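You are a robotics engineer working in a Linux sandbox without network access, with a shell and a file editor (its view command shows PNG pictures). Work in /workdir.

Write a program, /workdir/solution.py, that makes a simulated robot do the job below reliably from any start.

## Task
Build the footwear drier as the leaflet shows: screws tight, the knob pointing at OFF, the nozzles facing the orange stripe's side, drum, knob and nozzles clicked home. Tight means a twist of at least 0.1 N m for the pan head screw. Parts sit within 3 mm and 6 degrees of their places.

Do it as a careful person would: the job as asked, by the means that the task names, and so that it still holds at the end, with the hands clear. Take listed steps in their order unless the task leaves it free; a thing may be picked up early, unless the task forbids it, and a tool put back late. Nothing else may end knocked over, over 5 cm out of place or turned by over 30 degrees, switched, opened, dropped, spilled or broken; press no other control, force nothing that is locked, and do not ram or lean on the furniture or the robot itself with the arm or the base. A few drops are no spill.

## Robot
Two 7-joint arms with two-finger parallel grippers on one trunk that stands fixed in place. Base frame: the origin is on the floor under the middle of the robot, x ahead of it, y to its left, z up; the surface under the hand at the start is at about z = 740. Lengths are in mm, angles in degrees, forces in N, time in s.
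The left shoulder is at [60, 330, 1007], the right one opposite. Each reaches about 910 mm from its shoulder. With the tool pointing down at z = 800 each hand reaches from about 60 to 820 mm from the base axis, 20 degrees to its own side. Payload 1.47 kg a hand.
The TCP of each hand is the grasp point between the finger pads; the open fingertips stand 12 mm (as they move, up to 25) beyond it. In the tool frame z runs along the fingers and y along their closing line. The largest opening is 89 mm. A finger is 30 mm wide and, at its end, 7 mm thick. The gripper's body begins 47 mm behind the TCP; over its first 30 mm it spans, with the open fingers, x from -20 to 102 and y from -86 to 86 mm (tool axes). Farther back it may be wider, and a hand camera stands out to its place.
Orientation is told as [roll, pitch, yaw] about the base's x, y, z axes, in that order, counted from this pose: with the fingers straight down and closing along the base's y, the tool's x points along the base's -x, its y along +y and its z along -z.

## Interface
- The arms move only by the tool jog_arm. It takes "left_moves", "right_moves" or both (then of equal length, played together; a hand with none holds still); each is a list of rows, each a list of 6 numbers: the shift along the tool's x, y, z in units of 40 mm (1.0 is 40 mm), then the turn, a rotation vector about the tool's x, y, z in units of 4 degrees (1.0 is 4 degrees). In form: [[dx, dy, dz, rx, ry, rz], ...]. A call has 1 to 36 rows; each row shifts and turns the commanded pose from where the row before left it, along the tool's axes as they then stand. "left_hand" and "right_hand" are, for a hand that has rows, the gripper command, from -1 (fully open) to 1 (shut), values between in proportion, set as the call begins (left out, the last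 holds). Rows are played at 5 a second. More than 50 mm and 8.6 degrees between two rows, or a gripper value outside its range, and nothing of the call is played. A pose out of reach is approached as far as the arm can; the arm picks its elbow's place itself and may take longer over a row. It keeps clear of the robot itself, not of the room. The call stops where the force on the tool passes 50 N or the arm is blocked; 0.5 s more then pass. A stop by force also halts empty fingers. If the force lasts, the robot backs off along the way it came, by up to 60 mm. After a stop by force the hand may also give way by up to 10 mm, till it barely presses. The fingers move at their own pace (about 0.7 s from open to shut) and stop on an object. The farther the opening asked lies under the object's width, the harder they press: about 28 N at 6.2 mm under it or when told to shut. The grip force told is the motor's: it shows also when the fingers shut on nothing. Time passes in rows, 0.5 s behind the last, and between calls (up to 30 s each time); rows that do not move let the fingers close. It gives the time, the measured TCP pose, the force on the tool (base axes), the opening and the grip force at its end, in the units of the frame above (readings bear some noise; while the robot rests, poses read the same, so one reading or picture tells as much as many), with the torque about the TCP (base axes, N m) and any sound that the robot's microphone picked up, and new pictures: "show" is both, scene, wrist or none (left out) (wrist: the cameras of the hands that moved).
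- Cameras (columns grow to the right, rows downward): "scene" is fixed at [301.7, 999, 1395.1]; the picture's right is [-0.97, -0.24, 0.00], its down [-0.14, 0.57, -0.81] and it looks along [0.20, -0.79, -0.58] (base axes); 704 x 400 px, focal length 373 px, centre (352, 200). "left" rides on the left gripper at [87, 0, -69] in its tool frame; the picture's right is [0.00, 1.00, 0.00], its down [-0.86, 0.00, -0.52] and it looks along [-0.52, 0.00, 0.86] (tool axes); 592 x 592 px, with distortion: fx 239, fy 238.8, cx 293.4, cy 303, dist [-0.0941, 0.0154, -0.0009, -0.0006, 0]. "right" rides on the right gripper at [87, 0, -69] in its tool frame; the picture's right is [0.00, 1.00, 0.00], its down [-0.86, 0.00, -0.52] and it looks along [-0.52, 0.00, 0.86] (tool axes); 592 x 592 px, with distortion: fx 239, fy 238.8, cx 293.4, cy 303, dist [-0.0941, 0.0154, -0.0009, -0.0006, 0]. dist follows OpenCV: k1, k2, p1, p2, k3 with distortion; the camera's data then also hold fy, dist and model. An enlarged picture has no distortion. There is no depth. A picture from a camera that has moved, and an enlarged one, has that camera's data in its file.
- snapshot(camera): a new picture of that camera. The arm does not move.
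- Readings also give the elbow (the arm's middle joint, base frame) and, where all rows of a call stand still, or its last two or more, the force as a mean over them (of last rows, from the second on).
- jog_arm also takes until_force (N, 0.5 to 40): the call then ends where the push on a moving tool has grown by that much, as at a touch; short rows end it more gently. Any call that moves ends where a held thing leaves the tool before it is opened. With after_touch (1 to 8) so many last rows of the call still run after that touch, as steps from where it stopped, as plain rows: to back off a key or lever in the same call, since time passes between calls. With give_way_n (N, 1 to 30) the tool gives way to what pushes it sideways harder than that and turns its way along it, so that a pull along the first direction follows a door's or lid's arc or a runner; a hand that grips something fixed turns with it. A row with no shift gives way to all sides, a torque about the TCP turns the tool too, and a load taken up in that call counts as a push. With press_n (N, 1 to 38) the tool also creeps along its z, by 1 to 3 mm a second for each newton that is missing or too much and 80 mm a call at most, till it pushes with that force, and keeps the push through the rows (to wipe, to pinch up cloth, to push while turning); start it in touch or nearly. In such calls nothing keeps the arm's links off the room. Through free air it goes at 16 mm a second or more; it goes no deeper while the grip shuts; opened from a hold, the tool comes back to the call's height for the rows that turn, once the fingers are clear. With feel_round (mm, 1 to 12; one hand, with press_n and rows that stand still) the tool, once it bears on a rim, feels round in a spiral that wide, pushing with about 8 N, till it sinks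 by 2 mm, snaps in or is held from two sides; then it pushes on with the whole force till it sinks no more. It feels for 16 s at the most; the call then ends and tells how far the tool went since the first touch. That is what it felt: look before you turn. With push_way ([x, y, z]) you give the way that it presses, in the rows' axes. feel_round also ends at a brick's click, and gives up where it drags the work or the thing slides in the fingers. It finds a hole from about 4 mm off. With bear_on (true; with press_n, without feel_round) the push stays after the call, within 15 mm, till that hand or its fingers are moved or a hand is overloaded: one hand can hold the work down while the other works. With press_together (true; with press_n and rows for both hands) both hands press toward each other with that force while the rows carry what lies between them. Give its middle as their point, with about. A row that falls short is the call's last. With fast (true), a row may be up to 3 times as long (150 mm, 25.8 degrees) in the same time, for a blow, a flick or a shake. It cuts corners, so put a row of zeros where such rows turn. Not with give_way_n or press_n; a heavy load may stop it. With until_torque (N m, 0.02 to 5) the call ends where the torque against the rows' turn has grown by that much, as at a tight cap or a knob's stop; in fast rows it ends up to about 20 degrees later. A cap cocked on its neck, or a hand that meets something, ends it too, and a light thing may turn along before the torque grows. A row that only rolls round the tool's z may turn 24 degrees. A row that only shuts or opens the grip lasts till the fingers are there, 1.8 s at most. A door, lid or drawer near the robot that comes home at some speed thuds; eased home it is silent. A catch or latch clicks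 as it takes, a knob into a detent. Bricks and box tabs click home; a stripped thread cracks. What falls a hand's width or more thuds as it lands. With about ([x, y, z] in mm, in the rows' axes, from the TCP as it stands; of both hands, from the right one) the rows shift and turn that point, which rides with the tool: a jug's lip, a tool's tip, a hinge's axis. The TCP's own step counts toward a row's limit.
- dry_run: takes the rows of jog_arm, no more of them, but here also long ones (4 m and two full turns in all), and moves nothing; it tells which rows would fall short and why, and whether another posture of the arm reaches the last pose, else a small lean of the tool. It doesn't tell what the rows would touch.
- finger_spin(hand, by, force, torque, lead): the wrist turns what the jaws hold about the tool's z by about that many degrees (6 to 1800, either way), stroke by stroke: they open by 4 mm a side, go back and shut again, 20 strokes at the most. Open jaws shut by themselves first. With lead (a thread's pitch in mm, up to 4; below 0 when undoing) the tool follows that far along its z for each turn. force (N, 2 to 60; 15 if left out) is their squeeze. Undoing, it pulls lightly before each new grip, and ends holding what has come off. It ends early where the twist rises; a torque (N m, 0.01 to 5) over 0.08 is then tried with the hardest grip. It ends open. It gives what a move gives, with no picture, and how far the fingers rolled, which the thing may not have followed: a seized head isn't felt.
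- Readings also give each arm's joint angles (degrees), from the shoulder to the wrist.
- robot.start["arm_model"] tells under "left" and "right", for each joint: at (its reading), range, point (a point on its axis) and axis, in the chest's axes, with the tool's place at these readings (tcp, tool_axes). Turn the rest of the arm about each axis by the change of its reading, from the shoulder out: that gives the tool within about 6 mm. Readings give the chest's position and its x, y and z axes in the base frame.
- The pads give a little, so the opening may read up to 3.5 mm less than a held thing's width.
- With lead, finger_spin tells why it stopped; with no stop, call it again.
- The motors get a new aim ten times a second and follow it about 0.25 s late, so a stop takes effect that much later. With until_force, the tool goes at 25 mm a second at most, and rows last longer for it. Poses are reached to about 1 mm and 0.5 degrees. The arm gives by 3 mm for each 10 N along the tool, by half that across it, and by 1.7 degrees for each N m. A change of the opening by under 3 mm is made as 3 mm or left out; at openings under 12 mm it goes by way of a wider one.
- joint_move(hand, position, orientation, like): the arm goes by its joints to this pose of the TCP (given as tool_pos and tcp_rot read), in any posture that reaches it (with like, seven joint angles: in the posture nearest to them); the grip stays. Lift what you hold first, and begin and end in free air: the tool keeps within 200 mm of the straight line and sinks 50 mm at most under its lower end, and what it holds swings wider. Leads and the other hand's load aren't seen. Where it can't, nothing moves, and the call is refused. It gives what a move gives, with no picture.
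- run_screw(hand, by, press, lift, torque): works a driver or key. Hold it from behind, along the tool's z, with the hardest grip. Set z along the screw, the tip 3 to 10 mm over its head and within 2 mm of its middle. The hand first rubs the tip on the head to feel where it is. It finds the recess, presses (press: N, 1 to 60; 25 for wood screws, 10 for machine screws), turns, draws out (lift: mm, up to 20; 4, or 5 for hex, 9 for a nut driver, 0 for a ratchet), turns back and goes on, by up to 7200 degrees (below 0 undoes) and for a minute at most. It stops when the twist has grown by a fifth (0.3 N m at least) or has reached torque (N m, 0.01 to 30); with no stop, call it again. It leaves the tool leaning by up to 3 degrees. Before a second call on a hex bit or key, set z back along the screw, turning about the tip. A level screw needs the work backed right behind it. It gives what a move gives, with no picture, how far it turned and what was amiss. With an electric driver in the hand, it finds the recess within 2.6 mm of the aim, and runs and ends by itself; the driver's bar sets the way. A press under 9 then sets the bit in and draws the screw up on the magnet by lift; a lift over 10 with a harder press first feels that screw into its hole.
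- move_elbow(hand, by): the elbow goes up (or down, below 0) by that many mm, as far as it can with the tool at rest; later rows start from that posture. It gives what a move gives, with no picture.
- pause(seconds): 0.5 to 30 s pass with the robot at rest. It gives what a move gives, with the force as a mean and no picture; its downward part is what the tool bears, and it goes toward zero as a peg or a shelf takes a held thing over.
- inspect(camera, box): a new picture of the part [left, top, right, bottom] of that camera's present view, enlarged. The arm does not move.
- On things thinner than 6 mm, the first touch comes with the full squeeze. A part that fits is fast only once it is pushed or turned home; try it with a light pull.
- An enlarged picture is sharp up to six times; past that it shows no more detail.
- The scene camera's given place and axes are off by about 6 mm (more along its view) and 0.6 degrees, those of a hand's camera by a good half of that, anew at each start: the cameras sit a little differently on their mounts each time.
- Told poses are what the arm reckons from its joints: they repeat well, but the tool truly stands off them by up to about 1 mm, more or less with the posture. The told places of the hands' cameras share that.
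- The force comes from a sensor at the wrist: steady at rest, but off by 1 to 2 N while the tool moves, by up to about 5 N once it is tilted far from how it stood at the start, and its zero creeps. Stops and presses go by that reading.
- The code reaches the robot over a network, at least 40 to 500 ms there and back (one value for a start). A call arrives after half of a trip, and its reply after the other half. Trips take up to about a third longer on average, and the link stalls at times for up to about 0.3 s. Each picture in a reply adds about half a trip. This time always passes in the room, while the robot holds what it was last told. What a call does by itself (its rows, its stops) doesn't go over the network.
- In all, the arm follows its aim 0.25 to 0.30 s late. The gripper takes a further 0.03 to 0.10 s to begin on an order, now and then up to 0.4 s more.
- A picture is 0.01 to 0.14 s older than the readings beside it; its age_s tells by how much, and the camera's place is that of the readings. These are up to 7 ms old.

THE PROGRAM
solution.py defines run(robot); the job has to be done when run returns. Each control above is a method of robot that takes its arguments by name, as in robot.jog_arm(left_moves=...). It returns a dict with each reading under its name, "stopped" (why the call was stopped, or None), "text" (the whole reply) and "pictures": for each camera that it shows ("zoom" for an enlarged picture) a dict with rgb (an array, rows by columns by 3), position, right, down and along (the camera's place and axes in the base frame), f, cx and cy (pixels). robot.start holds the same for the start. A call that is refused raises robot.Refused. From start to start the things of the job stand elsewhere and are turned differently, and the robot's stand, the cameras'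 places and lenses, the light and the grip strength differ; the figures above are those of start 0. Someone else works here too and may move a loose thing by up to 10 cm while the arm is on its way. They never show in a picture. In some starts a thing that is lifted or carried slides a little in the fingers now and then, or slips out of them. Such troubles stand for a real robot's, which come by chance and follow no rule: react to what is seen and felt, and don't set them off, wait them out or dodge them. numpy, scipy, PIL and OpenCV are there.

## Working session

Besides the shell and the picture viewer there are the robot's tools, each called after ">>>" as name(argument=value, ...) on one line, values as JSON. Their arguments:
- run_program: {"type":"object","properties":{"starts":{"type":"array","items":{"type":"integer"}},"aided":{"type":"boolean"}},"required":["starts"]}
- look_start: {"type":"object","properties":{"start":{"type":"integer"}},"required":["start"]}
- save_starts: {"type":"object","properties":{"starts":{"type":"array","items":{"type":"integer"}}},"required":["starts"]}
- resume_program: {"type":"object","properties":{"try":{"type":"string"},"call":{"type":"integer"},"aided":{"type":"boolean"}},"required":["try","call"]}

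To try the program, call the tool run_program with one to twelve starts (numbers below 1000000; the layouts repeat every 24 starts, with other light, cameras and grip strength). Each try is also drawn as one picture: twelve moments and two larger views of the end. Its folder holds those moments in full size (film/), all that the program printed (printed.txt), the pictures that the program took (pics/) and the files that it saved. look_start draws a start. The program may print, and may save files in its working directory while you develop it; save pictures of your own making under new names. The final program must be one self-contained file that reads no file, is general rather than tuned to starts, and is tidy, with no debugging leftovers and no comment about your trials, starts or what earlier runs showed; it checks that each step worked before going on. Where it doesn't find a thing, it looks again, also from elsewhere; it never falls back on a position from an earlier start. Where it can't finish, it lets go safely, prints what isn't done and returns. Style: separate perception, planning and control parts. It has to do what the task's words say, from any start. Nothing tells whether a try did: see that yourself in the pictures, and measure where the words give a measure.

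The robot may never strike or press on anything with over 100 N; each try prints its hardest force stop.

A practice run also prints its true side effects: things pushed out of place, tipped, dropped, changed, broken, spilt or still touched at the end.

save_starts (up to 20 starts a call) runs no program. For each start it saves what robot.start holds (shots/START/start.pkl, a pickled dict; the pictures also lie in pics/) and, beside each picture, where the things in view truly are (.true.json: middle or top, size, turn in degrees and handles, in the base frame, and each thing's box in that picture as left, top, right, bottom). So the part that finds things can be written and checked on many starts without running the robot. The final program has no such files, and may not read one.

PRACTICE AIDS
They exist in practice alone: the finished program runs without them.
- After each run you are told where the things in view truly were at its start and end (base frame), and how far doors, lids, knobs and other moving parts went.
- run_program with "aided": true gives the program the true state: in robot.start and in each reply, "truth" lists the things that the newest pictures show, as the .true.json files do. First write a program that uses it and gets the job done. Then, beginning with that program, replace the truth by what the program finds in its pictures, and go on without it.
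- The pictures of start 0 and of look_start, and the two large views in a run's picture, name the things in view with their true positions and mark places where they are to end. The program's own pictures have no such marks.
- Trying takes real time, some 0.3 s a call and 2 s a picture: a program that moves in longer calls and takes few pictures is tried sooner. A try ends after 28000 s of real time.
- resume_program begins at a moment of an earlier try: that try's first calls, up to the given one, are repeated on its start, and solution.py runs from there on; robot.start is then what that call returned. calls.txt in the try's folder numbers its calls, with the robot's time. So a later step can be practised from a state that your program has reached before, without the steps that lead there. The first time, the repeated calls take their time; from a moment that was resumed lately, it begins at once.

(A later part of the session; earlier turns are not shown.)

```bash
cd /workdir && cat dev/src/35_search.py dev/src/40_world.py
```

```text
# Each colour's hues, as the logarithms of red to green and of blue to green, counted from the table's own.
HUES = {"table": [(0, 0), (-0.06, 0.05)], "grey": [(0.09, -0.06), (0.15, -0.15)],
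        "blue": [(-0.2, 0.2), (-0.35, 0.33)], "purple": [(0.22, 0.22), (0.38, 0.42)],
        "red": [(0.5, -0.12), (0.9, -0.15)], "green": [(-0.08, -0.26), (-0.3, -0.42)],
        "yellow": [(0.19, -0.6), (0.27, -1.0), (0.33, -1.6)], "wood": [(0.33, -0.42), (0.42, -0.55)],
        "orange": [(0.58, -0.72), (0.66, -0.95), (0.9, -1.4)]}
COLOURS = [*HUES, "dark", "pale", "shade", "beyond"]


def is_one_of(labels, colours):
    wanted = sum(1 << COLOURS.index(colour) for colour in set(colours))
    return (np.uint16(wanted) >> labels) & 1 > 0


def hues_of(view):
    """For each pixel its hue and the logarithm of its brightness."""
    logs = np.log(cv2.GaussianBlur(view.rgb.astype(np.float32), (0, 0), 0.7) + 8)
    return logs[..., ::2] - logs[..., 1:2], logs.mean(2)


def table_hue(views):
    """The commonest hue on the middle of the table."""
    points = box(np.arange(450, 780, 8), np.arange(-300, 700, 8), (TABLE,))
    hues = np.vstack([view.sample(hues_of(view)[0], points[view.sees(points)]) for view in views])
    centre = np.median(hues, axis=0)
    return np.median(hues[norm(hues - centre, axis=1) < 0.06], axis=0)


def label_colours(view, table):
    """Gives each pixel a colour. Greys are graded by their brightness against the table's."""
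    hues, light = hues_of(view)
    owners = np.array([index for index, group in enumerate(HUES.values()) for _ in group], np.uint8)
    known = np.vstack(list(HUES.values())) + table
    labels = owners[(hues @ (2 * known.T) - (known ** 2).sum(1)).argmax(2)]
    bare = is_one_of(labels, ["table"])
    light = light - (np.percentile(light[bare], 60) if bare.mean() > 0.05 else np.log(150))
    level = np.clip(100 * light + 170, 0, 255).astype(np.uint8)
    speck = bare & (cv2.absdiff(level, cv2.medianBlur(level, 2 * int(view.focal[0] / 32) + 1)) > 11)
    labels[speck] = COLOURS.index("grey")
    grey, bare = is_one_of(labels, ["grey"]), bare & ~speck
    labels[grey & (light > 0.1)] = COLOURS.index("pale")
    labels[bare & (light < -0.35)] = COLOURS.index("shade")
    labels[(grey & (light < -0.4)) | (bare & (light < -0.9))] = COLOURS.index("dark")
    view.labels = labels


def covered(view, *clouds):
    """The pixels within the outlines of clouds of points."""
    mask = np.zeros(view.rgb.shape[:2], np.uint8)
    for points in clouds:
        points = points[view.depth(points) > 0.3 * norm(points - view.eye, axis=1)]
        if len(points) > 2:
            cv2.fillConvexPoly(mask, cv2.convexHull(np.rint(view.project(points)).astype(np.int32)), 1)
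    return mask


def silhouette(body, view):
    return covered(view, *(carry(body.pose, solid.frame_points) for solid in body.shape.solids))


def grown(mask, pixels):
    return cv2.dilate(mask, np.ones((2 * pixels + 1,) * 2, np.uint8)) > 0


def explained(view, things):
    """The pixels that the hand, the known things and their shadows, or the room beyond the table account for."""
    mask = is_one_of(view.labels, ["beyond"])
    for screen in view.screens:
        mask |= grown(silhouette(screen, view), 2)
    for thing in things:
        shown = silhouette(thing, view)
        left, top, width, height = cv2.boundingRect(shown)
        part = np.s_[max(top - 9, 0):top + height + 9, max(left - 9, 0):left + width + 9]
        shown, labels = shown[part], view.labels[part]
        mask[part] |= grown(shown, 2) & is_one_of(labels, thing.kind.colours + thing.kind.also)
        mask[part] |= grown(shown, 2) & grown(1 - shown, 2) & is_one_of(labels, ("grey", "pale", "wood"))
        mask[part] |= grown(shown, 5) & grown(1 - shown, 2) & is_one_of(labels, ["dark"])
        mask[part] |= grown(shown, 8) & is_one_of(labels, ["shade"])
    return mask


class Search:
    """Looks for one kind of thing among the known ones, by how well its skin falls on pixels of its colours."""

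    def __init__(self, kind, views, known):
        self.kind, self.views, self.known = kind, views, known
        self.labelled = [view for view in views if view.labels is not None]
        free = [~explained(view, known) for view in self.labelled]
        self.skin = self._worth(kind.colours, free)
        self.marks = kind.marks and self._worth(kind.marks[1].split(), free)

    def _worth(self, colours, free):
        """For each view, what each pixel says for the thing (real part), and that it was seen (imaginary part)."""
        maps = [np.where(is_one_of(view.labels, colours), 1.0, np.where(is_one_of(view.labels, ["table"]), -1, -0.3))
                for view in self.labelled]
        return [(cv2.GaussianBlur(worth * mask, (0, 0), 0.8) + 1j * (0.5 + 0.5 * mask)).astype(np.complex64)
                for worth, mask in zip(maps, free)]

    def _mean(self, maps, points):
        total, points = np.zeros(len(points), complex), points.astype(np.float32)
        middles = points[:, :8].mean(1)
        for view, worth in zip(self.labelled, maps):
            near = np.flatnonzero(view.frames(middles, -60))
            total[near] += view.sample(worth, points[near]).mean(1)
        return total.real / (total.imag + 0.2)

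    def score(self, poses, detail):
        """From -1 (bare table) to 1 for each pose, judged by so many points. Its colours must end round about."""
        skin = self.kind.shape.skin[:detail]
        score = self._mean(self.skin, carry_all(poses, skin))
        if self.marks:
            score = 0.6 * score + 0.4 * self._mean(self.marks, carry_all(poses, self.kind.marks[0]))
        if self.kind is EASEL:
            return score
        spokes = skin[::3] - self.kind.heart
        around = self._mean(self.skin, carry_all(poses, self.kind.heart + 1.4 * spokes + 8 * unit(spokes)))
        return score - np.maximum(around - 0.2, 0)

    def _likely(self, hearts, most):
        """The places that show its colours best, within a ring that does not. A screw must be a speck on its own."""
        worth = self._mean(self.skin, hearts[:, None])
        hearts, worth = hearts[worth > 0.1], worth[worth > 0.1]
        ring = hearts[:, None] + lathe((1.5 * self.kind.shape.radius, 0), sides=16)
        ring = self._mean(self.skin, ring.reshape(-1, 1, 3)).reshape(-1, 16)
        contrast = worth - np.maximum(ring.max(1) if self.kind is SCREW else ring.mean(1), -0.3)
        best = np.argsort(-contrast)[:most]
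        return hearts[best[(contrast[best] > 0.15) | (self.kind is not SCREW)]]

    def _resting(self, spots):
        """Poses at rest on the table, or on a deck of a known thing, at the spots that show its colours."""
        floors = [spots]
        for thing in self.known:
            for deck in thing.kind.decks:
                raised = spots + (thing.pose[2, 3] + deck - TABLE) * Z
                floors.append(raised[thing.depth_of(raised - 3 * Z) > -3])
                floors[0] = floors[0][thing.depth_of(floors[0] + 3 * Z) < 2.5]
        floors, rests = np.vstack(floors), self.kind.rests
        heights = np.round(carry_all(rests, self.kind.heart[None])[:, 0, 2])
        return np.vstack([shifted(rests[heights == height], self._likely(floors + height * Z, 30000 // len(rests)) - height * Z)
                          for height in np.unique(heights)])

    def _tumbled(self, spots, step):
        """Poses in any orientation, at the places in space that show its colours."""
        hearts = np.vstack([spots + height * Z for height in np.arange(step, 130, step)])
        turns = np.tile(np.eye(4), (2400 // max(len(self.kind.spins), 5), 1, 1))
        turns[:, :3, :3] = Rotation.random(len(turns), 0).as_matrix()
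        return shifted(turns @ shift(*-self.kind.heart), self._likely(hearts, 60))

    def _climb(self, poses, step, tumbled):
        """Moves each pose uphill in ever smaller steps."""
        ways = np.eye(6) if tumbled else np.eye(6)[[0, 1, 5]]
        for size in (0.7, 0.7, 0.5, 0.5, 0.35, 0.35, 0.25, 0.15):
            twists = np.vstack([np.zeros(6), ways, -ways]) * size * (step, step, step, 10, 10, 10)
            hearts = carry_all(poses, self.kind.heart[None])[:, 0]
            trials = np.array([pose_of(twist) for twist in twists]) @ moved(poses, -hearts)[:, None]
            trials = moved(trials, hearts[:, None])
            scores = self.score(trials.reshape(-1, 4, 4), 200).reshape(len(poses), -1)
            poses = trials[np.arange(len(poses)), scores.argmax(1)]
        return poses, scores.max(1)

    def _distinct(self, poses, scores, most):
        """The best poses that differ from each other in place or in turn."""
        kept = []
        for _ in range(most):
            if len(poses):
                kept.append(poses[scores.argmax()])
                hearts = carry_all(np.r_[kept[-1:], poses], self.kind.heart[None])[:, 0]
                alike = np.einsum("sij,nij->ns", (kept[-1] @ self.kind.spins)[:, :3, :3], poses[:, :3, :3]).max(1)
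                apart = norm((hearts[1:] - hearts[0]) / (0.4 * self.kind.shape.radius, 0.4 * self.kind.shape.radius, 6), axis=1)
                other = (apart > 1) | (alike < 2.85)
                poses, scores = poses[other], (scores - 0.04 * (apart < 3))[other]
        return np.array(kept)

    def _fits_in(self, pose):
        skin = carry(pose, self.kind.shape.skin[:300])
        upper = skin[skin[:, 2] > skin[:, 2].mean()]
        return skin[:, 2].min() > TABLE - 4 and all(np.mean(thing.depth_of(upper) > 2) < 0.1 for thing in self.known)

    def refine(self, pose, slip, tumbled):
        """Fits the edges, starting from a pose that may be off by slip (mm). Returns a pose and its merit (0 to 1)."""
        spin = np.degrees(slip / self.kind.shape.radius)
        leeway = (slip, slip, slip, spin, spin, spin) if tumbled else (slip, slip, 0.3, 0.01, 0.01, spin)
        pose, support = fit(Body(self.kind.shape, pose), self.views, leeway, self.known)
        return pose, 0.35 * self.score(pose[None], 200)[0] + 0.65 * support

    def best(self, region, tumbled=False):
        """The likeliest pose within the region (a test of points on the table) and its merit."""
        step = max(2.5, self.kind.shape.radius / 6)
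        spots = box(np.arange(250, 940 + self.kind.shape.radius, step), np.arange(-600, 1000, step), (TABLE,))
        spots = spots[region(spots)]
        poses = self._tumbled(spots, step) if tumbled else self._resting(spots)
        if not len(poses):
            return np.eye(4), 0.0
        poses, scores = self._climb(self._distinct(poses, self.score(poses, 50), 20), step, tumbled)
        possible = region(carry_all(poses, self.kind.heart[None])[:, 0]) & [self._fits_in(pose) for pose in poses]
        slack, most = (0.4, 14) if self.kind is SCREW else (0.2, 6)
        keep = possible & (scores > scores.max(where=possible, initial=0) - slack)
        results = [self.refine(pose, max(1.5, step / 4), tumbled)
                   for pose in self._distinct(poses[keep], scores[keep], most)]
        return max(results + [(np.eye(4), 0.0)], key=lambda result: result[1] - 0.04 * (result[0][2, 2] < 0.9))


def table_outline(views):
    """The corners of the table top, seen from above."""
    xs, ys = np.arange(150, 1400, 6), np.arange(-800, 1300, 6)
    points = box(xs, ys, (TABLE,))
    bare = sum(view.sample(is_one_of(view.labels, ["table", "shade"]), points) for view in views) > 0
    bare = cv2.morphologyEx(bare.reshape(len(xs), -1).astype(np.uint8), cv2.MORPH_OPEN, np.ones((9, 9), np.uint8))
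    _, parts, sizes, _ = cv2.connectedComponentsWithStats(bare)
    large = 1 + np.flatnonzero(sizes[1:, 4] > 0.1 * sizes[1:, 4].max())
    return cv2.boxPoints(cv2.minAreaRect(points[np.isin(parts.ravel(), large), :2].astype(np.float32)))


class World:
    """What is known of the table top and of the things on it."""

    SURE, LEAST = 0.62, 0.48                    # merits: beyond doubt from afar, and the least to be believed close by

    def __init__(self):
        self.things = [Thing(kind) for kind in INVENTORY]
        self.edges = None

    def all_of(self, kind):
        return [thing for thing in self.things if thing.kind is kind]

    def one(self, kind):
        return self.all_of(kind)[0]

    def besides(self, *left_out):
        """The things that have been found, without the given ones and what rides on these."""
        return [thing for thing in self.things
                if thing.found and not any(thing.rides_on(other) for other in left_out)]

    def loose(self):
        """The parts that the robot may pick up."""
        return [thing for thing in self.besides()
                if thing.base is None and thing.kind.pinches and thing.kind not in (CASE, DRIVER)]

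    def inset(self, points):
        """How far points lie within the edge of the table."""
        return -(points[..., :2] @ self.edges[:, :2].T + self.edges[:, 2]).max(-1)

    def outline_table(self, views):
        self.edges = ConvexHull(table_outline(views)).equations

    def blank_room(self, view):
        """Marks what the view shows beyond the table."""
        points = box(np.arange(250, 1300, 10), np.arange(-700, 1150, 10), (TABLE,))
        view.labels[covered(view, points[self.inset(points) > 0]) == 0] = COLOURS.index("beyond")

    def open_ground(self, points):
        """Which points lie over the table and not behind the leaflet."""
        open_ = self.inset(points) > 5
        if self.one(EASEL).found:
            local = carry(inv(self.one(EASEL).pose), points)
            open_ &= (local[:, 0] < 0) | (np.abs(local[:, 1]) > 215)
        return open_

    def search(self, thing, views, region=lambda points: True, tumbled=False):
        search = Search(thing.kind, views, self.besides(thing))
        return search.best(lambda points: self.open_ground(points) & region(points), tumbled)

    def discover(self, views, kinds):
        """Takes in the missing things of these kinds that the views show beyond doubt. Screws are too small for that."""
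        for thing in self.things:
            if not thing.found and thing.kind in kinds and thing.kind is not SCREW:
                pose, merit = self.search(thing, views)
                if merit > (self.SURE if thing.kind.pinches else self.LEAST):
                    thing.pose, thing.found = pose, True

    def locate(self, thing, views):
        """Fits a loose thing anew in close views, and searches round about if it is not where it was thought to be."""
        search, place = Search(thing.kind, views, self.besides(thing)), thing.heart
        pose, merit = search.refine(thing.pose, 2.0, not thing.kind.is_at_rest(thing.pose))
        small = thing.shape.radius < 25
        for radius, tumbled, enough in ((15, False, 1 if small else 0.7), (150, False, 0.6), (50, True, 0.55)):
            if merit < enough:
                other, better = search.best(
                    lambda points: (norm((points - place)[:, :2], axis=1) < radius) & (self.inset(points) > 0), tumbled)
                if better > merit + (0.02 if radius == 15 else 0.08):
                    pose, merit = thing.kind.turned_like(other, thing.pose), better
        thing.found = merit > self.LEAST
        if thing.found:
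            thing.pose = pose
        return merit

    def notice_gone(self, view):
        """Gives up the loose things in whose places the view shows the bare table."""
        for thing in self.loose():
            skin = carry(thing.pose, thing.shape.skin[:60])
            if thing.kind is not SCREW and view.frames(skin, 40).all() and norm(thing.heart - view.eye) < 450:
                bare = is_one_of(view.sample(view.labels, skin), ["table"])
                if bare.mean() > 0.6:
                    thing.found = False
```

```bash
cd /workdir && cat dev/src/50_planning.py
```

```text
# ======================================================================================================
# PLANNING
# ======================================================================================================

HAND_DOWN = np.diag([-1.0, 1.0, -1.0])          # the tool's axes where roll, pitch and yaw read zero
HOVER = 70                                      # from this far above a grip the hand takes its last look
PICK_GAP, RELEASE_GAP = 7, 4                    # the room between each open finger and the part


def pointing_down(place, yaw=180, lean=0):
    """A tool pose. At yaw 180 the camera is on the far side; a lean raises the camera's side."""
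    return shift(*place) @ turn(Z, yaw) @ turn(Y, lean) @ frame(HAND_DOWN)


def excess(value, easy, limit):
    """A cost that is zero up to the easy value, rises to one at the limit, and is infinite beyond it."""
    share = np.maximum((value - easy) / (limit - easy), 0)
    return np.where(share > 1, np.inf, share ** 2)


def dots(a, b):
    return (a * b).sum(-1, keepdims=True)


class Posture:
    """How an arm stands, with its elbow up, when its tool is at each of the given poses."""

    UPPER_ARM, FOREARM, KINK, WRIST, HAND = 298, 351, np.radians(12.7), 76, 247

    def __init__(self, shoulder, tools):
        along = tools[:, :3, 2]
        flange = tools[:, :3, 3] - self.HAND * along - shoulder
        forearm = unit(flange * (1, 1, 0))
        for _ in range(4):
            outward = unit(forearm - dots(forearm, along) * along)
            wrist = flange - self.WRIST * outward
            stretch = norm(wrist, axis=1, keepdims=True)
            way = wrist / stretch
            up = unit(Z - way[:, 2:] * way)
            ahead = (self.UPPER_ARM ** 2 - self.FOREARM ** 2 + stretch ** 2) / (2 * stretch)
            height = np.sqrt(np.maximum(self.UPPER_ARM ** 2 - ahead ** 2, 0))
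            dip = np.arctan2(height, stretch - ahead) + self.KINK
            forearm = np.cos(dip) * way - np.sin(dip) * up
        under = -np.sin(dip) * way - np.cos(dip) * up
        self.wrist, self.elbow = shoulder + wrist, shoulder + ahead * way + height * up
        self.stretch = stretch[:, 0]
        self.bend = np.degrees(np.arccos(np.clip(dots(forearm, along), -1, 1)))[:, 0]
        self.roll = np.degrees(np.arctan2(np.abs(dots(np.cross(forearm, under), along)), dots(under, along)))[:, 0]
        self.twist = np.degrees(np.arctan2(dots(outward, tools[:, :3, 1]), dots(outward, tools[:, :3, 0])))[:, 0]

    def strain(self, lenient=0):
        """The cost of each posture, leaving out the twist of the last joint."""
        return (1.5 * excess(self.stretch, 570, 636 + 7 * lenient) + excess(-self.stretch, -300, -240 + 30 * lenient)
                + excess(-self.bend, -35, -12 + 6 * lenient) + excess(self.bend, 115, 140 + 10 * lenient)
                + excess(self.roll, 80, 115 + 15 * lenient))

    def cost(self):
        return self.strain() + excess(np.abs(self.twist), 100, 150) + np.abs(self.twist) / 600

    def links(self):
        """Points along the forearm."""
        return self.wrist[:, None] + np.array([0, 0.2, 0.4])[:, None] * (self.elbow - self.wrist)[:, None]


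@functools.cache
def hand_cloud(opening, shut_to=None):
    """Points on the hand, the corners first, and for each the margin (see Relief) that it must keep."""
    solids = hand_shape(opening).solids
    parts = [(solid, 5, 1) for solid in solids[:4]] + [(solid, 8, 2) for solid in solids[4:8]] + [(solids[8], 16, 3)]
    parts += [(Solid(corners), 18, 3) for corners in (box((30, 107), (-15, 15), (-150, -62)),
                                                      box((-55, -30), (-17, 17), (-118, -80)),
                                                      lathe((50, -160), (50, -210), sides=8))]
    if shut_to is not None:
        parts += [(solid, 8, 1) for solid in hand_shape(shut_to).solids[:2]]
    clouds = [(solid.corners, margin) for solid, _, margin in parts]
    clouds += [(solid.skin(spacing), margin) for solid, spacing, margin in parts]
    return (np.vstack([points for points, _ in clouds]).astype(np.float32),
            np.concatenate([np.full(len(points), margin) for points, margin in clouds]))


class Relief:
    """The height of whatever stands on the table, as maps with ever wider margins."""

    CELL, CORNER, SIZE = 2.0, np.float32([100, -800]), (600, 1000)
    MARGINS = [(0, 0), (2, 0.6), (4, 3), (10, 8), (26, 20), (60, 50)]           # sideways and upward
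    NARROW, WIDE, FOREARM = 3, 4, 5

    def __init__(self, bodies, floor=TABLE):
        top = np.full(self.SIZE, floor, np.float32)
        for body in bodies:
            skin = body.skin().astype(np.float32)
            np.maximum.at(top.ravel(), self._cells(skin), skin[:, 2])
        maps, rounds = [], 0
        for sideways, upward in self.MARGINS:
            for rounds in range(rounds + 1, int(sideways / self.CELL) + 1):
                top = cv2.dilate(top, cv2.getStructuringElement(cv2.MORPH_RECT if rounds % 2 else cv2.MORPH_CROSS, (3, 3)))
            maps.append(top + upward)
        self.maps = np.array(maps)

    def _cells(self, points):
        rows, columns = (np.clip(((points[..., axis] - self.CORNER[axis]) / self.CELL).astype(np.int32), 0, size - 1)
                         for axis, size in enumerate(self.SIZE))
        return rows * self.SIZE[1] + columns

    def room(self, points, *margins):
        """How far each cloud of points stands above the relief, for each of the given margins."""
        cells = self._cells(points)
        return [(points[..., 2] - self.maps.ravel()[cells + margin * self.maps[0].size]).min(-1) for margin in margins]

    def cost(self, tools, cloud):
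        """The cost of lowering the hand straight down to each pose: infinite if it would touch something."""
        (points, margins), tools = cloud, tools.astype(np.float32)
        cost = np.full(len(tools), np.inf)
        likely = np.flatnonzero(self.room(carry_all(tools, points[:80]), margins[:80])[0] > 0)
        for part in np.array_split(likely, 1 + len(likely) // 200):
            least, more, most = self.room(carry_all(tools[part], points), margins, margins + 1, margins + 2)
            cost[part] = np.where(least > 0, 0.8 * (more < 0) + 0.3 * (most < 0), np.inf)
        return cost

    def free_ground(self, world):
        """Points on the table, and how far each lies from all things and from the table's edge."""
        points = box(*(corner + self.CELL * np.arange(0, size, 2) for corner, size in zip(self.CORNER, self.SIZE)), (TABLE,))
        bare = self.maps[2, ::2, ::2] < TABLE + 4
        bare &= world.open_ground(points).reshape(bare.shape)
        return points, 2 * self.CELL * cv2.distanceTransform(bare.astype(np.uint8), cv2.DIST_L2, 5).ravel() + 4


def curve(shoulder, start, end, long_way, bulge):
    """Poses from start to end that turn about the vertical. A bulge draws them toward an easy, upright posture."""
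    change = end[:3, :3] @ start[:3, :3].T
    yaw = np.degrees(np.arctan2(change[1, 0] - change[0, 1], change[0, 0] + change[1, 1]))
    tilt = Rotation.from_matrix(turn(Z, -yaw)[:3, :3] @ change).as_rotvec()
    yaw -= np.copysign(360, yaw) * long_way
    count = max(gap(start, end)[0] / 22, (abs(yaw) + np.degrees(norm(tilt))) / 5, 20 * bulge, 1)
    share = np.linspace(0, 1, int(np.ceil(count)) + 1)[:, None]
    axes = (Rotation.from_rotvec(share * np.radians(yaw) * Z) * Rotation.from_rotvec(share * tilt)).as_matrix() @ start[:3, :3]
    places = start[:3, 3] + share * (end - start)[:3, 3]
    pull, outward = bulge * np.sin(np.pi * share), (places - shoulder) * (1, 1, 0)
    poses = np.tile(np.eye(4), (len(share), 1, 1))
    poses[:, :3, :3] = Rotation.from_rotvec(pull * np.cross(axes[:, :, 2], -Z)).as_matrix() @ axes
    poses[:, :3, 3] = places + pull * (450 * unit(outward) - outward)
    return poses


def route(shoulder, relief, start, end, points, twist=None):
    """Poses that take the points (of hand and load) from straight above start to straight above end, or None."""
    for margin, bulge in itertools.product((Relief.WIDE, Relief.NARROW), (0, 0.4, 0.8)):
        for long_way in (False, True):
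            poses = curve(shoulder, start, end, long_way, bulge)
            lifts = np.maximum(-relief.room(carry_all(poses, points), margin)[0],
                               -relief.room(Posture(shoulder, poses).links(), Relief.FOREARM)[0]).clip(0)
            steps = np.abs(np.subtract.outer(np.arange(len(poses)), np.arange(len(poses))))
            poses[:, 2, 3] += (lifts - 25 * np.maximum(steps - 1, 0)).max(1)
            posture = Posture(shoulder, poses)
            twists = np.unwrap(posture.twist, period=360)
            twists += 0 if twist is None else 360 * np.round((twist - twists[0]) / 360)
            strain = np.isinf(posture.strain(lenient=1)) | (np.abs(twists) > max(163, abs(twists[0]) + 1))
            if not strain[2:].any() and not strain[-1] and posture.stretch.max() < 646:
                return poses
    return None


def load_points(kind, grip):
    """Points on a held part, in the tool's frame."""
    return carry(inv(grip), kind.shape.skin[:400])


class Grips:
    """Ways to hold a thing: tool poses in its own frame, with their widths and costs."""

    PADS = [(0, 22, 0), (0, 13, 0.1), (0, 6.5, 0.4), (0, 4, 0.8), (9, 6, 0.9), (-9, 6, 0.9), (11.5, 2.7, 1.6),
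            (-11.5, 2.7, 1.6)]                  # where a pad touches: off its middle, back from its tip; and the cost

    def __init__(self, poses, widths, costs):
        self.poses, self.widths, self.costs = np.array(poses), np.array(widths), np.array(costs)

    @classmethod
    @functools.cache
    def of(cls, kind):
        turns = [turn(Y, angle) @ turn(Z, flip) for angle in np.arange(0, 360, 11.25) for flip in (0, 180)]
        grips = []
        for point, line, width, cost in kind.pinches:
            down = -Z if abs(line[2]) < 0.5 else X
            pinch = frame(np.c_[np.cross(line, down), line, down], point)
            for side, back, pad_cost in cls.PADS:
                pad = shift(-side, 0, back - fingertip(width))
                grips += [(pinch @ spin @ pad, width, cost + pad_cost) for spin in turns]
        return cls(*zip(*grips))


def pick_opening(width):
    return round(min(width + 2 * PICK_GAP, 88))


def release_opening(width):
    return round(max(width + 2 * RELEASE_GAP, 14))


Move = collections.namedtuple("Move", "cost arm start grip width goal")
Move.__doc__ = "An arm takes a thing by a grip from its pose at the start to a goal."


class Planner:
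    """Chooses how to move one thing. It shuns the tool poses at which something has gone wrong."""

    RELAY = 1.5                                 # the cost of setting a thing down on the way

    def __init__(self, world, thing, arms, shunned=(), grips=None):
        self.world, self.thing, self.arms, self.shunned = world, thing, arms, shunned
        self.kind, self.grips = thing.kind, grips or Grips.of(thing.kind)
        self.around = Relief(world.besides(thing))
        self.held = thing.base in arms
        if self.held:
            self.starts, self.picks = thing.pose[None], {thing.base: self.grips.costs[None]}
        else:
            whole, self.starts = Relief(world.besides()), thing.pose @ self.kind.spins
            self.picks = {arm: self.rate(arm, self.starts, whole, HOVER, picking=True) + self.grips.costs for arm in arms}

    def rate(self, arm, poses, relief, rise, picking=False, wanted=True):
        """The cost of each wanted grip at each pose of the thing, if the hand comes down by rise."""
        grips, ups = self.grips, poses[:, 2, :3]
        slant, sink = ups @ grips.poses[:, :3, 1].T, -ups @ grips.poses[:, :3, 2].T
        which, grip = np.nonzero((np.abs(slant) < 0.2) & (sink > 0.42) & wanted)
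        tools = poses[which] @ grips.poses[grip]
        low = Posture(arm.shoulder, tools)
        cost = np.maximum(low.cost(), Posture(arm.shoulder, moved(tools, rise * Z)).cost())
        cost += 3.5 * (1 - sink[which, grip]) + 20 * slant[which, grip] ** 2 + 3 * np.maximum(-tools[:, 2, 0], 0)
        cost[relief.room(low.links(), Relief.FOREARM)[0] < 0] = np.inf
        for pose in self.shunned:
            cost += 1.5 * (norm((tools - pose)[:, :3] / (0.6, 0.6, 0.6, 60), axis=(1, 2)) < 1)
        for width in np.unique(grips.widths):
            some = np.flatnonzero((grips.widths[grip] == width) & np.isfinite(cost))
            cloud = hand_cloud(pick_opening(width)) if picking else hand_cloud(release_opening(width), round(width))
            cost[some] += relief.cost(tools[some], cloud)
        costs = np.full(slant.shape, np.inf)
        costs[which, grip] = cost
        return costs

    def _can_pick(self, arm):
        return np.isfinite(self.picks[arm]).any(0)

    def _move(self, arm, goals, places, rise):
        """The cheapest move to one of the goals for which there is a route."""
        picks, grips = self.picks[arm], self.grips
        totals = picks.min(0) + places.min(0)
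        for index in np.argsort(totals)[:4]:
            if np.isfinite(totals[index]):
                start, goal = self.starts[picks[:, index].argmin()], goals[places[:, index].argmin()]
                grip, width = grips.poses[index], grips.widths[index]
                points = np.vstack([hand_cloud(round(width))[0][::3], load_points(self.kind, grip)])
                if route(arm.shoulder, self.around, start @ grip, shift(z=rise) @ goal @ grip, points) is not None:
                    return Move(totals[index], arm, start, grip, width, goal)
        return None

    def _spots(self, arms, keep_out):
        """A few free places on the table that these arms reach."""
        points, room = (Relief(self.world.besides(self.thing) + keep_out) if keep_out else self.around).free_ground(self.world)
        room = room - norm(self.kind.shape.corners - self.kind.heart, axis=1).max() * (0.5 if "pipe" in self.kind.name else 1)
        cost = 2 * excess(-room, -75, -8) + norm(points - self.thing.heart, axis=1) / 1500
        for arm in arms:
            distance = norm((points - arm.shoulder)[:, :2], axis=1)
            cost += excess(distance, 540, 740) + excess(-distance, -420, -300)
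        for _ in range(2):
            if np.isfinite(cost.min()):
                spot = points[cost.argmin()]
                yield spot, cost.min()
                cost[norm(points - spot, axis=1) < 110] = np.inf

    def _set_down(self, arm, spot, sequel):
        """The move that stands the thing at a spot so that it and its sequel (a cost for each pose) are cheapest."""
        stands = shift(*spot) @ np.vstack(self.kind.stands)
        poses = (stands[:, None] @ self.kind.spins).reshape(-1, 4, 4)
        places = self.rate(arm, poses, self.around, 40, wanted=self._can_pick(arm)).reshape(len(stands), len(self.kind.spins), -1)
        first = (places.min(1) + self.picks[arm].min(0)).min(1)
        usable = np.flatnonzero(np.isfinite(first))
        later = sequel(stands[usable]) + 0.5 * (usable >= len(self.kind.stands[0])) if len(usable) else usable
        for index in np.argsort(first[usable] + later)[:3]:
            move = self._move(arm, stands[usable[index]] @ self.kind.spins, places[usable[index]], 40)
            if move:
                return move._replace(cost=move.cost + later[index])
        return None

    def aside(self, keep_out=()):
        """A move to any free place, as nearly upright as can be."""
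        return cheapest(move._replace(cost=move.cost + cost)
                        for arm in self.picks if self._can_pick(arm).any()
                        for spot, cost in self._spots([arm], list(keep_out))
                        if (move := self._set_down(arm, spot, lambda stands: 1 - stands[:, 2, 2])))

    def toward(self, home, rise):
        """The move that takes the thing home, or the first of the moves that do so by way of the table."""
        homes = home @ self.kind.spins
        seats = {arm: self.rate(arm, homes, self.around, rise) for arm in self.arms}
        direct = cheapest(self._move(arm, homes, seats[arm], rise) for arm in self.picks)
        if direct and direct.cost < 4.5:
            return direct

        def sequel(arm, stands):
            ends = seats[arm].min(0) + self.grips.costs
            picks = self.rate(arm, (stands[:, None] @ self.kind.spins).reshape(-1, 4, 4), self.around, HOVER,
                              picking=True, wanted=np.isfinite(ends))
            tilts = 1 - ((stands[:, None] @ self.kind.spins)[..., 2, 2]).max(1)
            return self.RELAY + np.minimum((picks + ends).reshape(len(stands), -1).min(1), 20 + 3 * tilts)

        relays = (move._replace(cost=move.cost + cost)
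                  for first in self.picks if self._can_pick(first).any()
                  for second in self.arms if np.isfinite(seats[second]).any()
                  for spot, cost in self._spots({first, second}, [])
                  if (move := self._set_down(first, spot, functools.partial(sequel, second))))
        return cheapest([direct, *relays])


def cheapest(moves):
    return min(filter(None, moves), key=lambda move: move.cost, default=None)


def case_place(world, shoulder):
    """Where the case should stand so that an upright tool reaches all of it, and the things that are in the way."""
    case = world.one(CASE)
    steps = box(np.arange(-300, 61, 15), np.arange(-210, 301, 15), np.arange(-90, 91, 15))
    shares = np.linspace(0, 1, 7)
    turns = {yaw: np.array([about(case.pose[:3, 3], turn(Z, yaw * share)) @ case.pose for share in shares])
             for yaw in np.unique(steps[:, 2])}
    paths = moved(np.array([turns[yaw] for yaw in steps[:, 2]]), shares[:, None] * (steps * (1, 1, 0))[:, None])
    work = carry_all(paths[:, -1], np.array([(*place, 0) for place in SOCKETS + SCREW_HOLES]))
    reach = norm((work - shoulder)[..., :2], axis=2)
    cost = (1.5 * excess(reach.max(1), 560, 622) + excess(-reach.min(1), -380, -320) + norm(steps[:, :2], axis=1) / 150
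            + np.abs(steps[:, 2]) / 25 + 1.5 * steps.any(1)
            + excess(-world.inset(carry_all(paths[:, -1], slab((220, 170, 0)))).min(1), -25, -4))
    paths, cost = paths[np.isfinite(cost)], cost[np.isfinite(cost)]
    in_the_way = {}
    for thing in world.besides(case):
        points = carry(thing.pose, np.vstack([thing.shape.skin[:60], thing.shape.corners[::1 + len(thing.shape.corners) // 40]]))
        if thing.kind is EASEL:
            points = carry(thing.pose, box((0,), np.arange(-212, 213, 10), (0,)))
        local = np.abs(carry_all(inv(paths).reshape(-1, 4, 4).astype(np.float32), points.astype(np.float32))[..., :2])
        room = np.maximum(local[..., 0] - 110, local[..., 1] - 85).min(1).reshape(len(paths), -1)
        if thing in world.loose():
            in_the_way[thing] = room.min(1) < np.clip(room[:, 0] - 1, 3, 12)
            cost += in_the_way[thing] * (5 if thing.kind is PLATE else 1.5)
        else:
            cost[room.min(1) < np.minimum(room[:, 0] - 1, 20)] = np.inf
        if thing.kind is DRIVER:
            cost += 3 * excess(-room[:, -1], -120, -30)
    if not np.isfinite(cost).any():
        return case.pose[None], []
    return paths[cost.argmin()], [thing for thing, hit in in_the_way.items() if hit[cost.argmin()]]


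def plan_drag(world, arm, path, shunned):
    """The grip on the case's wall with which to draw it along the path."""
    planner = Planner(world, world.one(CASE), [arm], shunned)
    grips = planner.grips
    pulls = carry(path[0], grips.poses[:, :3, 3]) - path[0][:3, 3]
    lever = np.abs(np.cross(pulls, unit((path[-1] - path[0])[:3, 3]))[:, 2])
    totals = (planner.picks[arm][0] + planner.rate(arm, path[1:], planner.around, HOVER, picking=True).max(0)
              + lever / 60 + excess(grips.poses[:, 2, 2], -1, -0.9))
    best = totals.argmin()
    if np.isfinite(totals[best]):
        return Move(totals[best], arm, path[0], grips.poses[best], grips.widths[best], path[-1])
    return None


def plan_press(arms, relief, point):
    """The arm and the upright pose with which shut fingertips press on a point."""
    tools = np.array([pointing_down(point + fingertip(0) * Z, yaw) for yaw in range(0, 360, 15)])
    costs = np.array([Posture(arm.shoulder, moved(tools, 25 * Z)).cost() + relief.cost(moved(tools, 10 * Z), hand_cloud(0))
                      for arm in arms])
    arm, tool = np.unravel_index(costs.argmin(), costs.shape)
    return (arms[arm], tools[tool]) if np.isfinite(costs.min()) else (None, None)


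def plan_view(arms, world, thing, earlier=()):
    """The arm and the pose from which its camera sees a thing well, and otherwise than from the earlier eyes."""
    others, skin = world.besides(thing), carry(thing.pose, thing.shape.skin[:40])
    relief, points = Relief(others + [thing]), hand_cloud(88)[0][::3]
    turns = np.array([pointing_down((0, 0, 0), yaw, lean) for yaw in range(0, 360, 30) for lean in (0, 15, 30, 45)])
    options = []
    for arm, extra in itertools.product(arms, (0, 60, 140)):
        cameras = turns @ arm.mount
        distance = 150 + thing.shape.radius + extra
        eyes = thing.heart - distance * unit(cameras[:, :3, 2] - 0.1 * cameras[:, :3, 1])
        tools = moved(turns, eyes - cameras[:, :3, 3])
        cost = Posture(arm.shoulder, tools).cost() + extra / 100 + 0.5 * arm.parked
        cost[relief.room(carry_all(tools, points), Relief.WIDE)[0] < 0] = np.inf
        for eye in earlier:
            cost += 2 * np.exp(-norm(eyes - eye, axis=1) / 60)
        options += [(cost[index], arm, tools[index], eyes[index]) for index in np.flatnonzero(np.isfinite(cost))]
    options = sorted(options, key=lambda option: option[0])[:40]
    hidden = [np.any([body.hides(eye, skin) for body in others], axis=0).mean() for *_, eye in options]
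    if not options:
        return None, None
    return options[np.argmin([option[0] + 5 * share for option, share in zip(options, hidden)])][1:3]
```

```bash
cd /workdir && cat dev/load.py /tmp/w.py /tmp/plan.py /tmp/det.py; cat dev/exp.py
```

```text
import os
os.environ['OPENBLAS_NUM_THREADS']='1'
import glob,pickle,sys,time
def source(upto='99'):
    return [f for f in sorted(glob.glob('/workdir/dev/src/*.py')) if os.path.basename(f)[:2]<=upto]
def load(g,upto='99'):
    for f in source(upto): exec(compile(open(f).read(),f,'exec'),g)
def survey(n):
    import cv2
    d=pickle.load(open(f'/workdir/data/survey{n}.pkl','rb'))
    for v in d['views']+d['fingers']: v['rgb']=cv2.imdecode(v['rgb'],1)
    T={}
    for t in d['truth']: T[(t['name'],round(t['centre'][0]/8),round(t['centre'][1]/8))]=t
    d['truth']=list(T.values())
    return d
def r1(x,n=1):
    import numpy as np
    return np.round(np.asarray(x,float),n).tolist()
def overlay(view,bodies,colour=(255,0,0),scale=1,img=None,others=()):
    import cv2,numpy as np
    if img is None: img=cv2.resize(view.rgb,None,fx=scale,fy=scale,interpolation=cv2.INTER_CUBIC)
    for b in bodies:
        e=np.linalg.inv(b.pose)@np.r_[view.eye,1]
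        p,_=b.shape.outline(e[:3]); w=p@b.pose[:3,:3].T+b.pose[:3,3]
        w=w[view.sees(w,[b,*others])]
        for u,v in (view.project(w)+.5)*scale-.5: cv2.circle(img,(int(round(u*4)),int(round(v*4))),3,colour,-1,cv2.LINE_AA,2)
    return img
def save(ims,cols,name='/tmp/v.png'):
    import numpy as np
    from PIL import Image
    ims=list(ims)
    while len(ims)%cols: ims.append(np.zeros_like(ims[0]))
    Image.fromarray(np.vstack([np.hstack(ims[i:i+cols]) for i in range(0,len(ims),cols)])).save(name)
import sys; sys.path.insert(0,'/workdir/dev')
from load import *
load(globals(),'40')
def told(p):
    l,_,r=np.linalg.svd(np.c_[p['right'],p['down'],p['along']]); return frame(l@r,p['position'])
def world(n):
    w=pickle.load(open(f'/workdir/data/world{n}.pkl','rb')); W=World(); W.edges=w['edges']
    for t,p in zip(W.things,w['things']): t.pose=p; t.found=True
    return W
def views(n,W):
    d=survey(n); vs=[]
    for side in ('left','right'):
        ps=[p for p in d['views'] if p['side']==side]; nom=inv(ps[0]['tool'])@told(ps[0])
        P,s=fit(Body(finger_outline(ps[0]['opening']),np.eye(4)),[View(p,nom) for p in ps],[4,4,4,.01,.01,.01],blur=.15); M=inv(P)@nom
        V=[View(p,p['tool']@M,[Body(hand_shape(89),p['tool'])]) for p in ps]; hue=table_hue(V)
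        for v in V: label_colours(v,hue)
        fit_tilt([W.one(CASE),W.one(PLATE if side=='left' else RACK)],V,inv(M)[:3,3]); vs+=V
    for v in vs: W.blank_room(v)
    return d,vs
pal=np.array([(100,150,200),(128,128,128),(0,0,255),(160,0,200),(255,0,0),(0,200,0),(255,255,0),(200,160,100),(255,120,0),(0,0,0),(255,255,255),(50,75,100),(255,200,220)],np.uint8)
exec(open('/tmp/w.py').read().replace("'40'","'50'"))
class A:
    def __init__(s,n,y): s.side=n; s.shoulder=np.array([60,y,1007.]); s.parked=True; s.mount=pose_of(np.array([87.05,0,-69.6,-24.456,-24.409,87.632]))
arms=[A('L',330),A('R',-330)]
def desc(m):
    a,b=m.start@m.grip,m.goal@m.grip; P=Posture(m.arm.shoulder,np.array([a,b]))
    return '%s%.1f(w%d l%d/%d)'%(m.arm.side,m.cost,m.width,angle_between(a[:3,2],-Z),angle_between(b[:3,2],-Z))
for n in map(int,sys.argv[1:]):
    W=world(n); t0=time.time(); out=[]
    case=W.one(CASE); path,bl=case_place(W,arms[0].shoulder); out.append('case %s->%s yaw %d %s %.0fs'%(r1(path[0][:2,3],0),r1(path[-1][:2,3],0),gap(path[0],path[-1])[1],[b.kind.name for b in bl],time.time()-t0))
    for b in bl:
        m=Planner(W,b,arms).aside([Body(CASE.shape,p) for p in path]); out.append('aside '+(desc(m) if m else 'NONE'))
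        if m: b.pose=m.goal
    if gap(path[0],path[-1])[0]>1:
        m=plan_drag(W,arms[0],path,[]); out.append('drag '+(desc(m) if m else 'NONE')); case.pose=path[-1]
    def install(kind,base,local,rise,top=None):
        home=base.pose@local; txt=kind.name[:6]+':'; t=time.time()
        for th in sorted([t for t in W.loose() if t.kind is kind],key=lambda t:norm(t.heart-home[:3,3])):
            for k in range(4):
                m=Planner(W,th,arms).toward(home,rise)
                if not m: txt+='NONE '; break
                txt+=desc(m); th.pose=m.goal
                if norm(th.heart-carry(home,kind.heart))<3: break
            if m: break
        th.pose=home; th.ride_on(base)
        if top and plan_press(arms,Relief(W.besides()),carry(home,top*Z))[0] is None: txt+=' NOPRESS'
        out.append(txt+('[%.0fs]'%(time.time()-t) if time.time()-t>3 else '')); return th
    mo=install(MOTOR,case,shift(0,12,8),30); install(DRUM,mo,shift(z=23),30,17)
    for x in(-58,58): install(HEATER,case,shift(x,0,8),35)
    install(FILTER,case,shift(0,60,8),35); install(TIMER,case,shift(0,-48,8),30); pl=install(PLATE,case,shift(z=52),35)
    for h in SCREW_HOLES: install(SCREW,pl,shift(*h,-4),25).local[2,3]=-10
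    install(POD,pl,shift(0,45,6),30); install(KNOB,pl,shift(0,-48,7.7),35,17)
    ps=[install(k,pl,shift(*s,6),50) for k,s in zip([LONG_PIPE]*2+[SHORT_PIPE]*2,SOCKETS)]
    for p in ps[::-1]: install(NOZZLE,p,shift(z=(160 if p.kind is LONG_PIPE else 100)-14),64,46)
    print(n,'%.0fs'%(time.time()-t0),' '.join(out),flush=True)
import sys; sys.path.insert(0,'/workdir/dev')
from load import *
load(globals(),'40')
N={'drier case':CASE,'socket plate':PLATE,'blower motor':MOTOR,'blower drum':DRUM,'heater block':HEATER,'air filter':FILTER,'clockwork timer':TIMER,'scent pod':POD,'timer knob':KNOB,'long pipe':LONG_PIPE,'short pipe':SHORT_PIPE,'pan head screw':SCREW,'air nozzle':NOZZLE}
def told(p):
    l,_,r=np.linalg.svd(np.c_[p['right'],p['down'],p['along']]); return frame(l@r,p['position'])
for n in map(int,sys.argv[1:]):
    d=survey(n); t0=time.time(); W=World(); V={}; M={}
    for side in ('left','right'):
        ps=[p for p in d['views'] if p['side']==side]; nom=inv(ps[0]['tool'])@told(ps[0])
        P,s=fit(Body(finger_outline(ps[0]['opening']),np.eye(4)),[View(p,nom) for p in ps],[4,4,4,.01,.01,.01],blur=.15); M[side]=inv(P)@nom
        V[side]=[View(p,p['tool']@M[side],[Body(hand_shape(89),p['tool'])]) for p in ps]
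        hue=table_hue(V[side])
        for v in V[side]: label_colours(v,hue)
    vs=V['left']+V['right']; W.outline_table(vs)
    W.discover(vs,[EASEL,CASE,PLATE,RACK])
    for side,ks in (('left',(CASE,PLATE)),('right',(CASE,RACK))):
        bs=[W.one(k) for k in ks if W.one(k).found]
        tl=fit_tilt(bs,V[side],inv(M[side])[:3,3])
    for v in vs: W.blank_room(v)
    for th in W.besides(): th.found=False
    out=[]
    for th in W.things:
        kind=th.kind; t=time.time(); pose,m=W.search(th,vs); tag=''
        if m<.6 and kind.pinches and kind not in (SCREW,DRIVER):
            c0=carry(pose,kind.heart); p2,m2=max([W.search(th,vs,lambda p:norm((p-c0)[:,:2],axis=1)<60,tumbled=True),W.search(th,vs,tumbled=True)],key=lambda r:r[1])
            if m2>m+.05: tag='tumbled from %.2f'%m; pose,m=p2,m2
        th.pose=pose; th.found=True
        c=[x for x in d['truth'] if N[x['name']] is kind]; e=''
        if c:
            x=min(c,key=lambda x:norm(x['centre']-th.centre)); e=r1(th.centre-x['centre'],0),round(wrap(heading(pose[:3,0])-x['yaw']))
        out.append(m)
        if (m<.55 and kind.pinches) or m<.5 or tag or (e and (norm(e[0])>4 or (kind in (CASE,PLATE,KNOB) and abs(e[1])>15))) and (kind is not NOZZLE) or (kind not in (NOZZLE,SCREW) and abs(pose[2,2])<.99): print('  ',n,kind.name,r1(th.centre,0),r1(pose[:3,2]),round(m,2),e,tag,'%.1fs'%(time.time()-t))
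    print(n,'merits',' '.join('%d'%(100*m) for m in out),'%.0fs'%(time.time()-t0),flush=True); pickle.dump(dict(edges=W.edges,things=[t.pose for t in W.things]),open(f'/workdir/data/world{n}.pkl','wb'))
import pickle,time
def log(*a):
    with open('log.txt','a') as f: print(*a,file=f)
def r1(x,n=1): return np.round(np.asarray(x,float),n).tolist()
def down(x,y,z,yaw=180): return shift(x,y,z)@turn(Z,yaw)@frame(HAND_DOWN)
NOM=pose_of(np.array([87.05,0,-69.6,-24.456,-24.409,87.632]))
class XArm:
    def __init__(s,robot,side):
        s.r,s.side=robot,side; s.trust=0; s.read(robot.start)
        s.chain=Chain(robot.start,side) if 'arm_model' in robot.start else Chain(pickle.load(open('/workdir/shots/0/start.pkl','rb')),side)
        s.mount=np.load('/workdir/dev/mount%s.npy'%side[0].upper()); s.n=0; s.cam=None
    def read(s,r,tag=None):
        s.last=r; h=s.side
        s.pose=frame(Rotation.from_euler('xyz',r[h+'_tcp_rot'],degrees=True).as_matrix()@HAND_DOWN,r[h+'_tool_pos'])
        s.open=r[h+'_opening']; s.q=np.radians(r[h+'_joint angles']); s.f=np.array(r.get(h+'_mean force',r[h+'_wrist_force']))
        if tag:
            extra={k:v for k,v in r.items() if not k.startswith(('left_','right_','left joints','right joints','chest','text','pictures','truth','time_s','stopped'))}
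            log(f"{r['time_s']:.1f}",h[0],tag,r[h+'_tool_pos'],r[h+'_tcp_rot'],'F',r1(s.f),'T',r[h+'_ft_torque'],'o',s.open,r[h+'_grasp_force'],(r['stopped'] or '')[28:70],extra or '',[l for l in r['text'].split('\n') if ':' not in l[:55] and l[:7]!='stopped'] or '')
        return r
    def jm(s,T,tag='jm'):
        q,ok=s.chain.solve([T]); rpy=Rotation.from_matrix(T[:3,:3]@HAND_DOWN).as_euler('xyz',degrees=True)
        if not ok[0]: log('ik bad',np.degrees(q).round())
        s.trust=2; s.cmd=T
        return s.read(s.r.joint_move(hand=s.side,position=r1(T[:3,3],2),orientation=r1(rpy,2),like=r1(np.degrees(q[0]))),tag)
    def go(s,*Ts,opening=None,rest=0,step=45,tag='go',**kw):
        rows=[];at=s.cmd if s.trust else s.pose
        for T in Ts:
            d,a=gap(at,T); n=int(max(1,np.ceil(d/step),np.ceil(a/8))); prev=at
            for i in range(1,n+1):
                nx=between(at,T,i/n); t=twist_of(inv(prev)@nx); rows.append(r1(t/[40,40,40,4,4,4],5)); prev=nx
            at=T
        rows+=[[0.]*6]*rest
        while rows:
            a={s.side+'_moves':rows[:36]}; rows=rows[36:]
            if opening is not None: a[s.side+'_hand']=float(np.clip(1-opening/44.4,-1,1))
            s.read(s.r.jog_arm(**a,**kw),tag if tag!='go' else None)
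            if s.last['stopped'] and tag=='go': s.read(s.last,'go!')
            if s.last['stopped']: break
        s.trust=0 if s.last['stopped'] or 'press_n' in kw else min(s.trust+bool(Ts),5)
        s.cmd=between(at,s.pose,1/(s.trust+1)) if Ts or not s.trust else at
        return s.last
    def grip(s,opening): return s.go(opening=opening,rest=1 if opening==0 else 3,tag='grip%g'%opening)
    def pause(s,t=.5): return s.read(s.r.pause(seconds=t),'pause')
    def snap(s,name=None):
        s.read(s.r.pause(seconds=.5))
        p=s.r.snapshot(camera=s.side)['pictures'][s.side]
        if name: pickle.dump(dict(p,tool=s.pose,opening=s.open),open(name+'.pkl','wb'))
        s.cam=View(p,s.mount,s.screens()); s.cam.pose=s.pose@NOM@s.mount; return s.cam
    def screens(s):
        sh=hand_shape(s.open); sh.solids.pop(-2); return [Body(sh,s.pose)]
    def zoom(s,points=None,name=None,box=None):
        if box is None:
            px=s.cam.project(points); lo,hi=px.min(0)-12,px.max(0)+12; c=(lo+hi)/2; w=min(295,max((hi-lo).max()/2,50)); c=np.clip(c,w,591-w); box=[*(c-w),*(c+w)]
        p=s.r.inspect(camera=s.side,box=[int(b) for b in box])['pictures']['zoom']
        if name: pickle.dump(dict(p,tool=s.pose,opening=s.open),open(name+'.pkl','wb'))
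        v=View(p,s.mount,s.cam.screens); v.pose=s.cam.pose; return v
    def locate(s,shape,pose,name,others=(),leeway=(3,3,.7,.01,.01,3)):
        vs=[s.snap(name+'_f'),s.zoom(carry(pose,shape.corners),name+'_z')]
        q,sup=fit(Body(shape,pose),vs,leeway,others); log('  locate',name,r1(twist_of(q)),round(sup,2)); assert sup>.3; return q
    def pick(s,shape,pose,G,width,name,fitit=True,others=(),clear=7,lift=110):
        """G: tool pose in part frame"""
        T=pose@G
        s.go(shift(z=max(0,1000-s.pose[2,3]))@s.pose); s.jm(shift(z=1000-T[2,3])@T)
        s.go(shift(z=70)@T,opening=min(89,width+2*clear),rest=3)
        tn={TIMER:'clockwork timer',PLATE:'socket plate',POD:'scent pod',KNOB:'timer knob',SHORT_PIPE:'short pipe',LONG_PIPE:'long pipe'}.get(shape)
        c=[t['centre'] for t in s.r.snapshot(camera=s.side)['truth'] if t['name']==tn] if tn else []
        if c:
            d=min((np.array(x[:2])-pose[:2,3] for x in c),key=norm)
            if 5<norm(d)<110: log('moved',d); pose=shift(*d)@pose; T=pose@G; s.go(shift(z=100)@s.pose,shift(z=170)@T,shift(z=70)@T,rest=3)
        if fitit: pose=s.locate(shape,pose,name,others); T=pose@G
        s.go(shift(z=20)@T); s.go(T,until_force=8,rest=2,tag='desc'); s.grip(0)
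        s.held=inv(s.pose)@pose; s.shape=shape
        s.go(shift(z=lift)@s.pose,rest=3,tag='lift')
    def over(s,goal,up):
        T=shift(z=up)@goal@inv(s.held)
        h=max(1000,T[2,3]+40)
        s.go(shift(z=max(0,h-s.pose[2,3]))@s.pose); s.jm(shift(z=h-T[2,3])@T); s.go(T,rest=3,tag='over')
    def aim(s,base,rel,up,name,others=()):
        """base: Body, rel: goal in base frame. returns goal"""
        load=Body(s.shape,s.pose@s.held)
        vs=[s.snap(name+'_f'),s.zoom(np.vstack([carry(load.pose,s.shape.corners),carry(base.pose@rel,s.shape.corners)]),name+'_z')]
        q,sup=fit(load,vs,[1,.3,1,.01,.01,.01],axes=s.pose[:3,:3],reach=3)
        log('  held',name,r1(twist_of(inv(s.pose)@q@inv(s.held)),2),round(sup,2)); s.held=inv(s.pose)@q
        p,sup=fit(base,vs,[2,2,.7,.02,.02,1],[Body(s.shape,q),*others],reach=3)
        log('  base',name,r1(twist_of(p),2),round(sup,2)); base.pose=p
        goal=p@rel; T=shift(z=up)@goal@inv(s.held)
        s.go(T,rest=1)
        s.err(goal); return goal
    def press(s,f,rows=10,**kw):
        return s.go(rest=rows,press_n=f,push_way=r1(-s.pose[2,:3],4),tag='press%g'%f,**kw)
    def err(s,goal): log('  off goal',r1(twist_of(inv(goal)@s.pose@s.held),2))
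def top(tipz,width,yaw=0,at=(0,0)):
    return shift(*at,tipz+fingertip(width))@turn(Z,yaw)@frame(HAND_DOWN)
def toward(pose,G,period=180,want=180):
    """variant of the grip whose yaw lies nearest to want"""
    c=[turn(Z,0)@G@turn(Z,a) for a in np.arange(0,360,period)]
    return min(c,key=lambda g:abs(wrap(heading(-(pose@g)[:3,0])-want)))
def at(x,y,yaw,z=740): return shift(x,y,z)@turn(Z,yaw)
def tool(z,y,tipat,width,dx=0,depth=0):
    """tool pose whose pad point (x=dx, depth behind the tip) lies at tipat"""
    z=unit(z); y=unit(y-z*(y@z)); x=np.cross(y,z)
    return frame(np.c_[x,y,z],np.asarray(tipat)-x*dx-z*(fingertip(width)-depth))
def lay(shape,R,x,y,z=740):
    p=carry(R,shape.corners); c=carry(R,shape.centre); return shift(x-c[0],y-c[1],z-p[:,2].min())@R
def search(L,shape,R,x,y,name,n=12,lee=(3,3,.5,.01,.01,15),others=()):
    p0=lay(shape,R,x,y); vs=[L.snap(name+'_f'),L.zoom(carry(p0,shape.centre)+np.array([(a,b,c) for a in(-1,1) for b in(-1,1) for c in (-1,1)])*shape.radius,name+'_z')]
    res=[fit(Body(shape,lay(shape,turn(Z,a)@R,x,y)),vs[1:],lee,others) for a in np.arange(0,360,360/n)]
    q,s=max(res,key=lambda r:r[1]); q,s=fit(Body(shape,q),vs,lee,others,reach=2); log('  search',name,r1(twist_of(q)),r1(q[:3,2],3),round(s,2),sorted(round(r[1],2) for r in res)[-4:]); return q
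```

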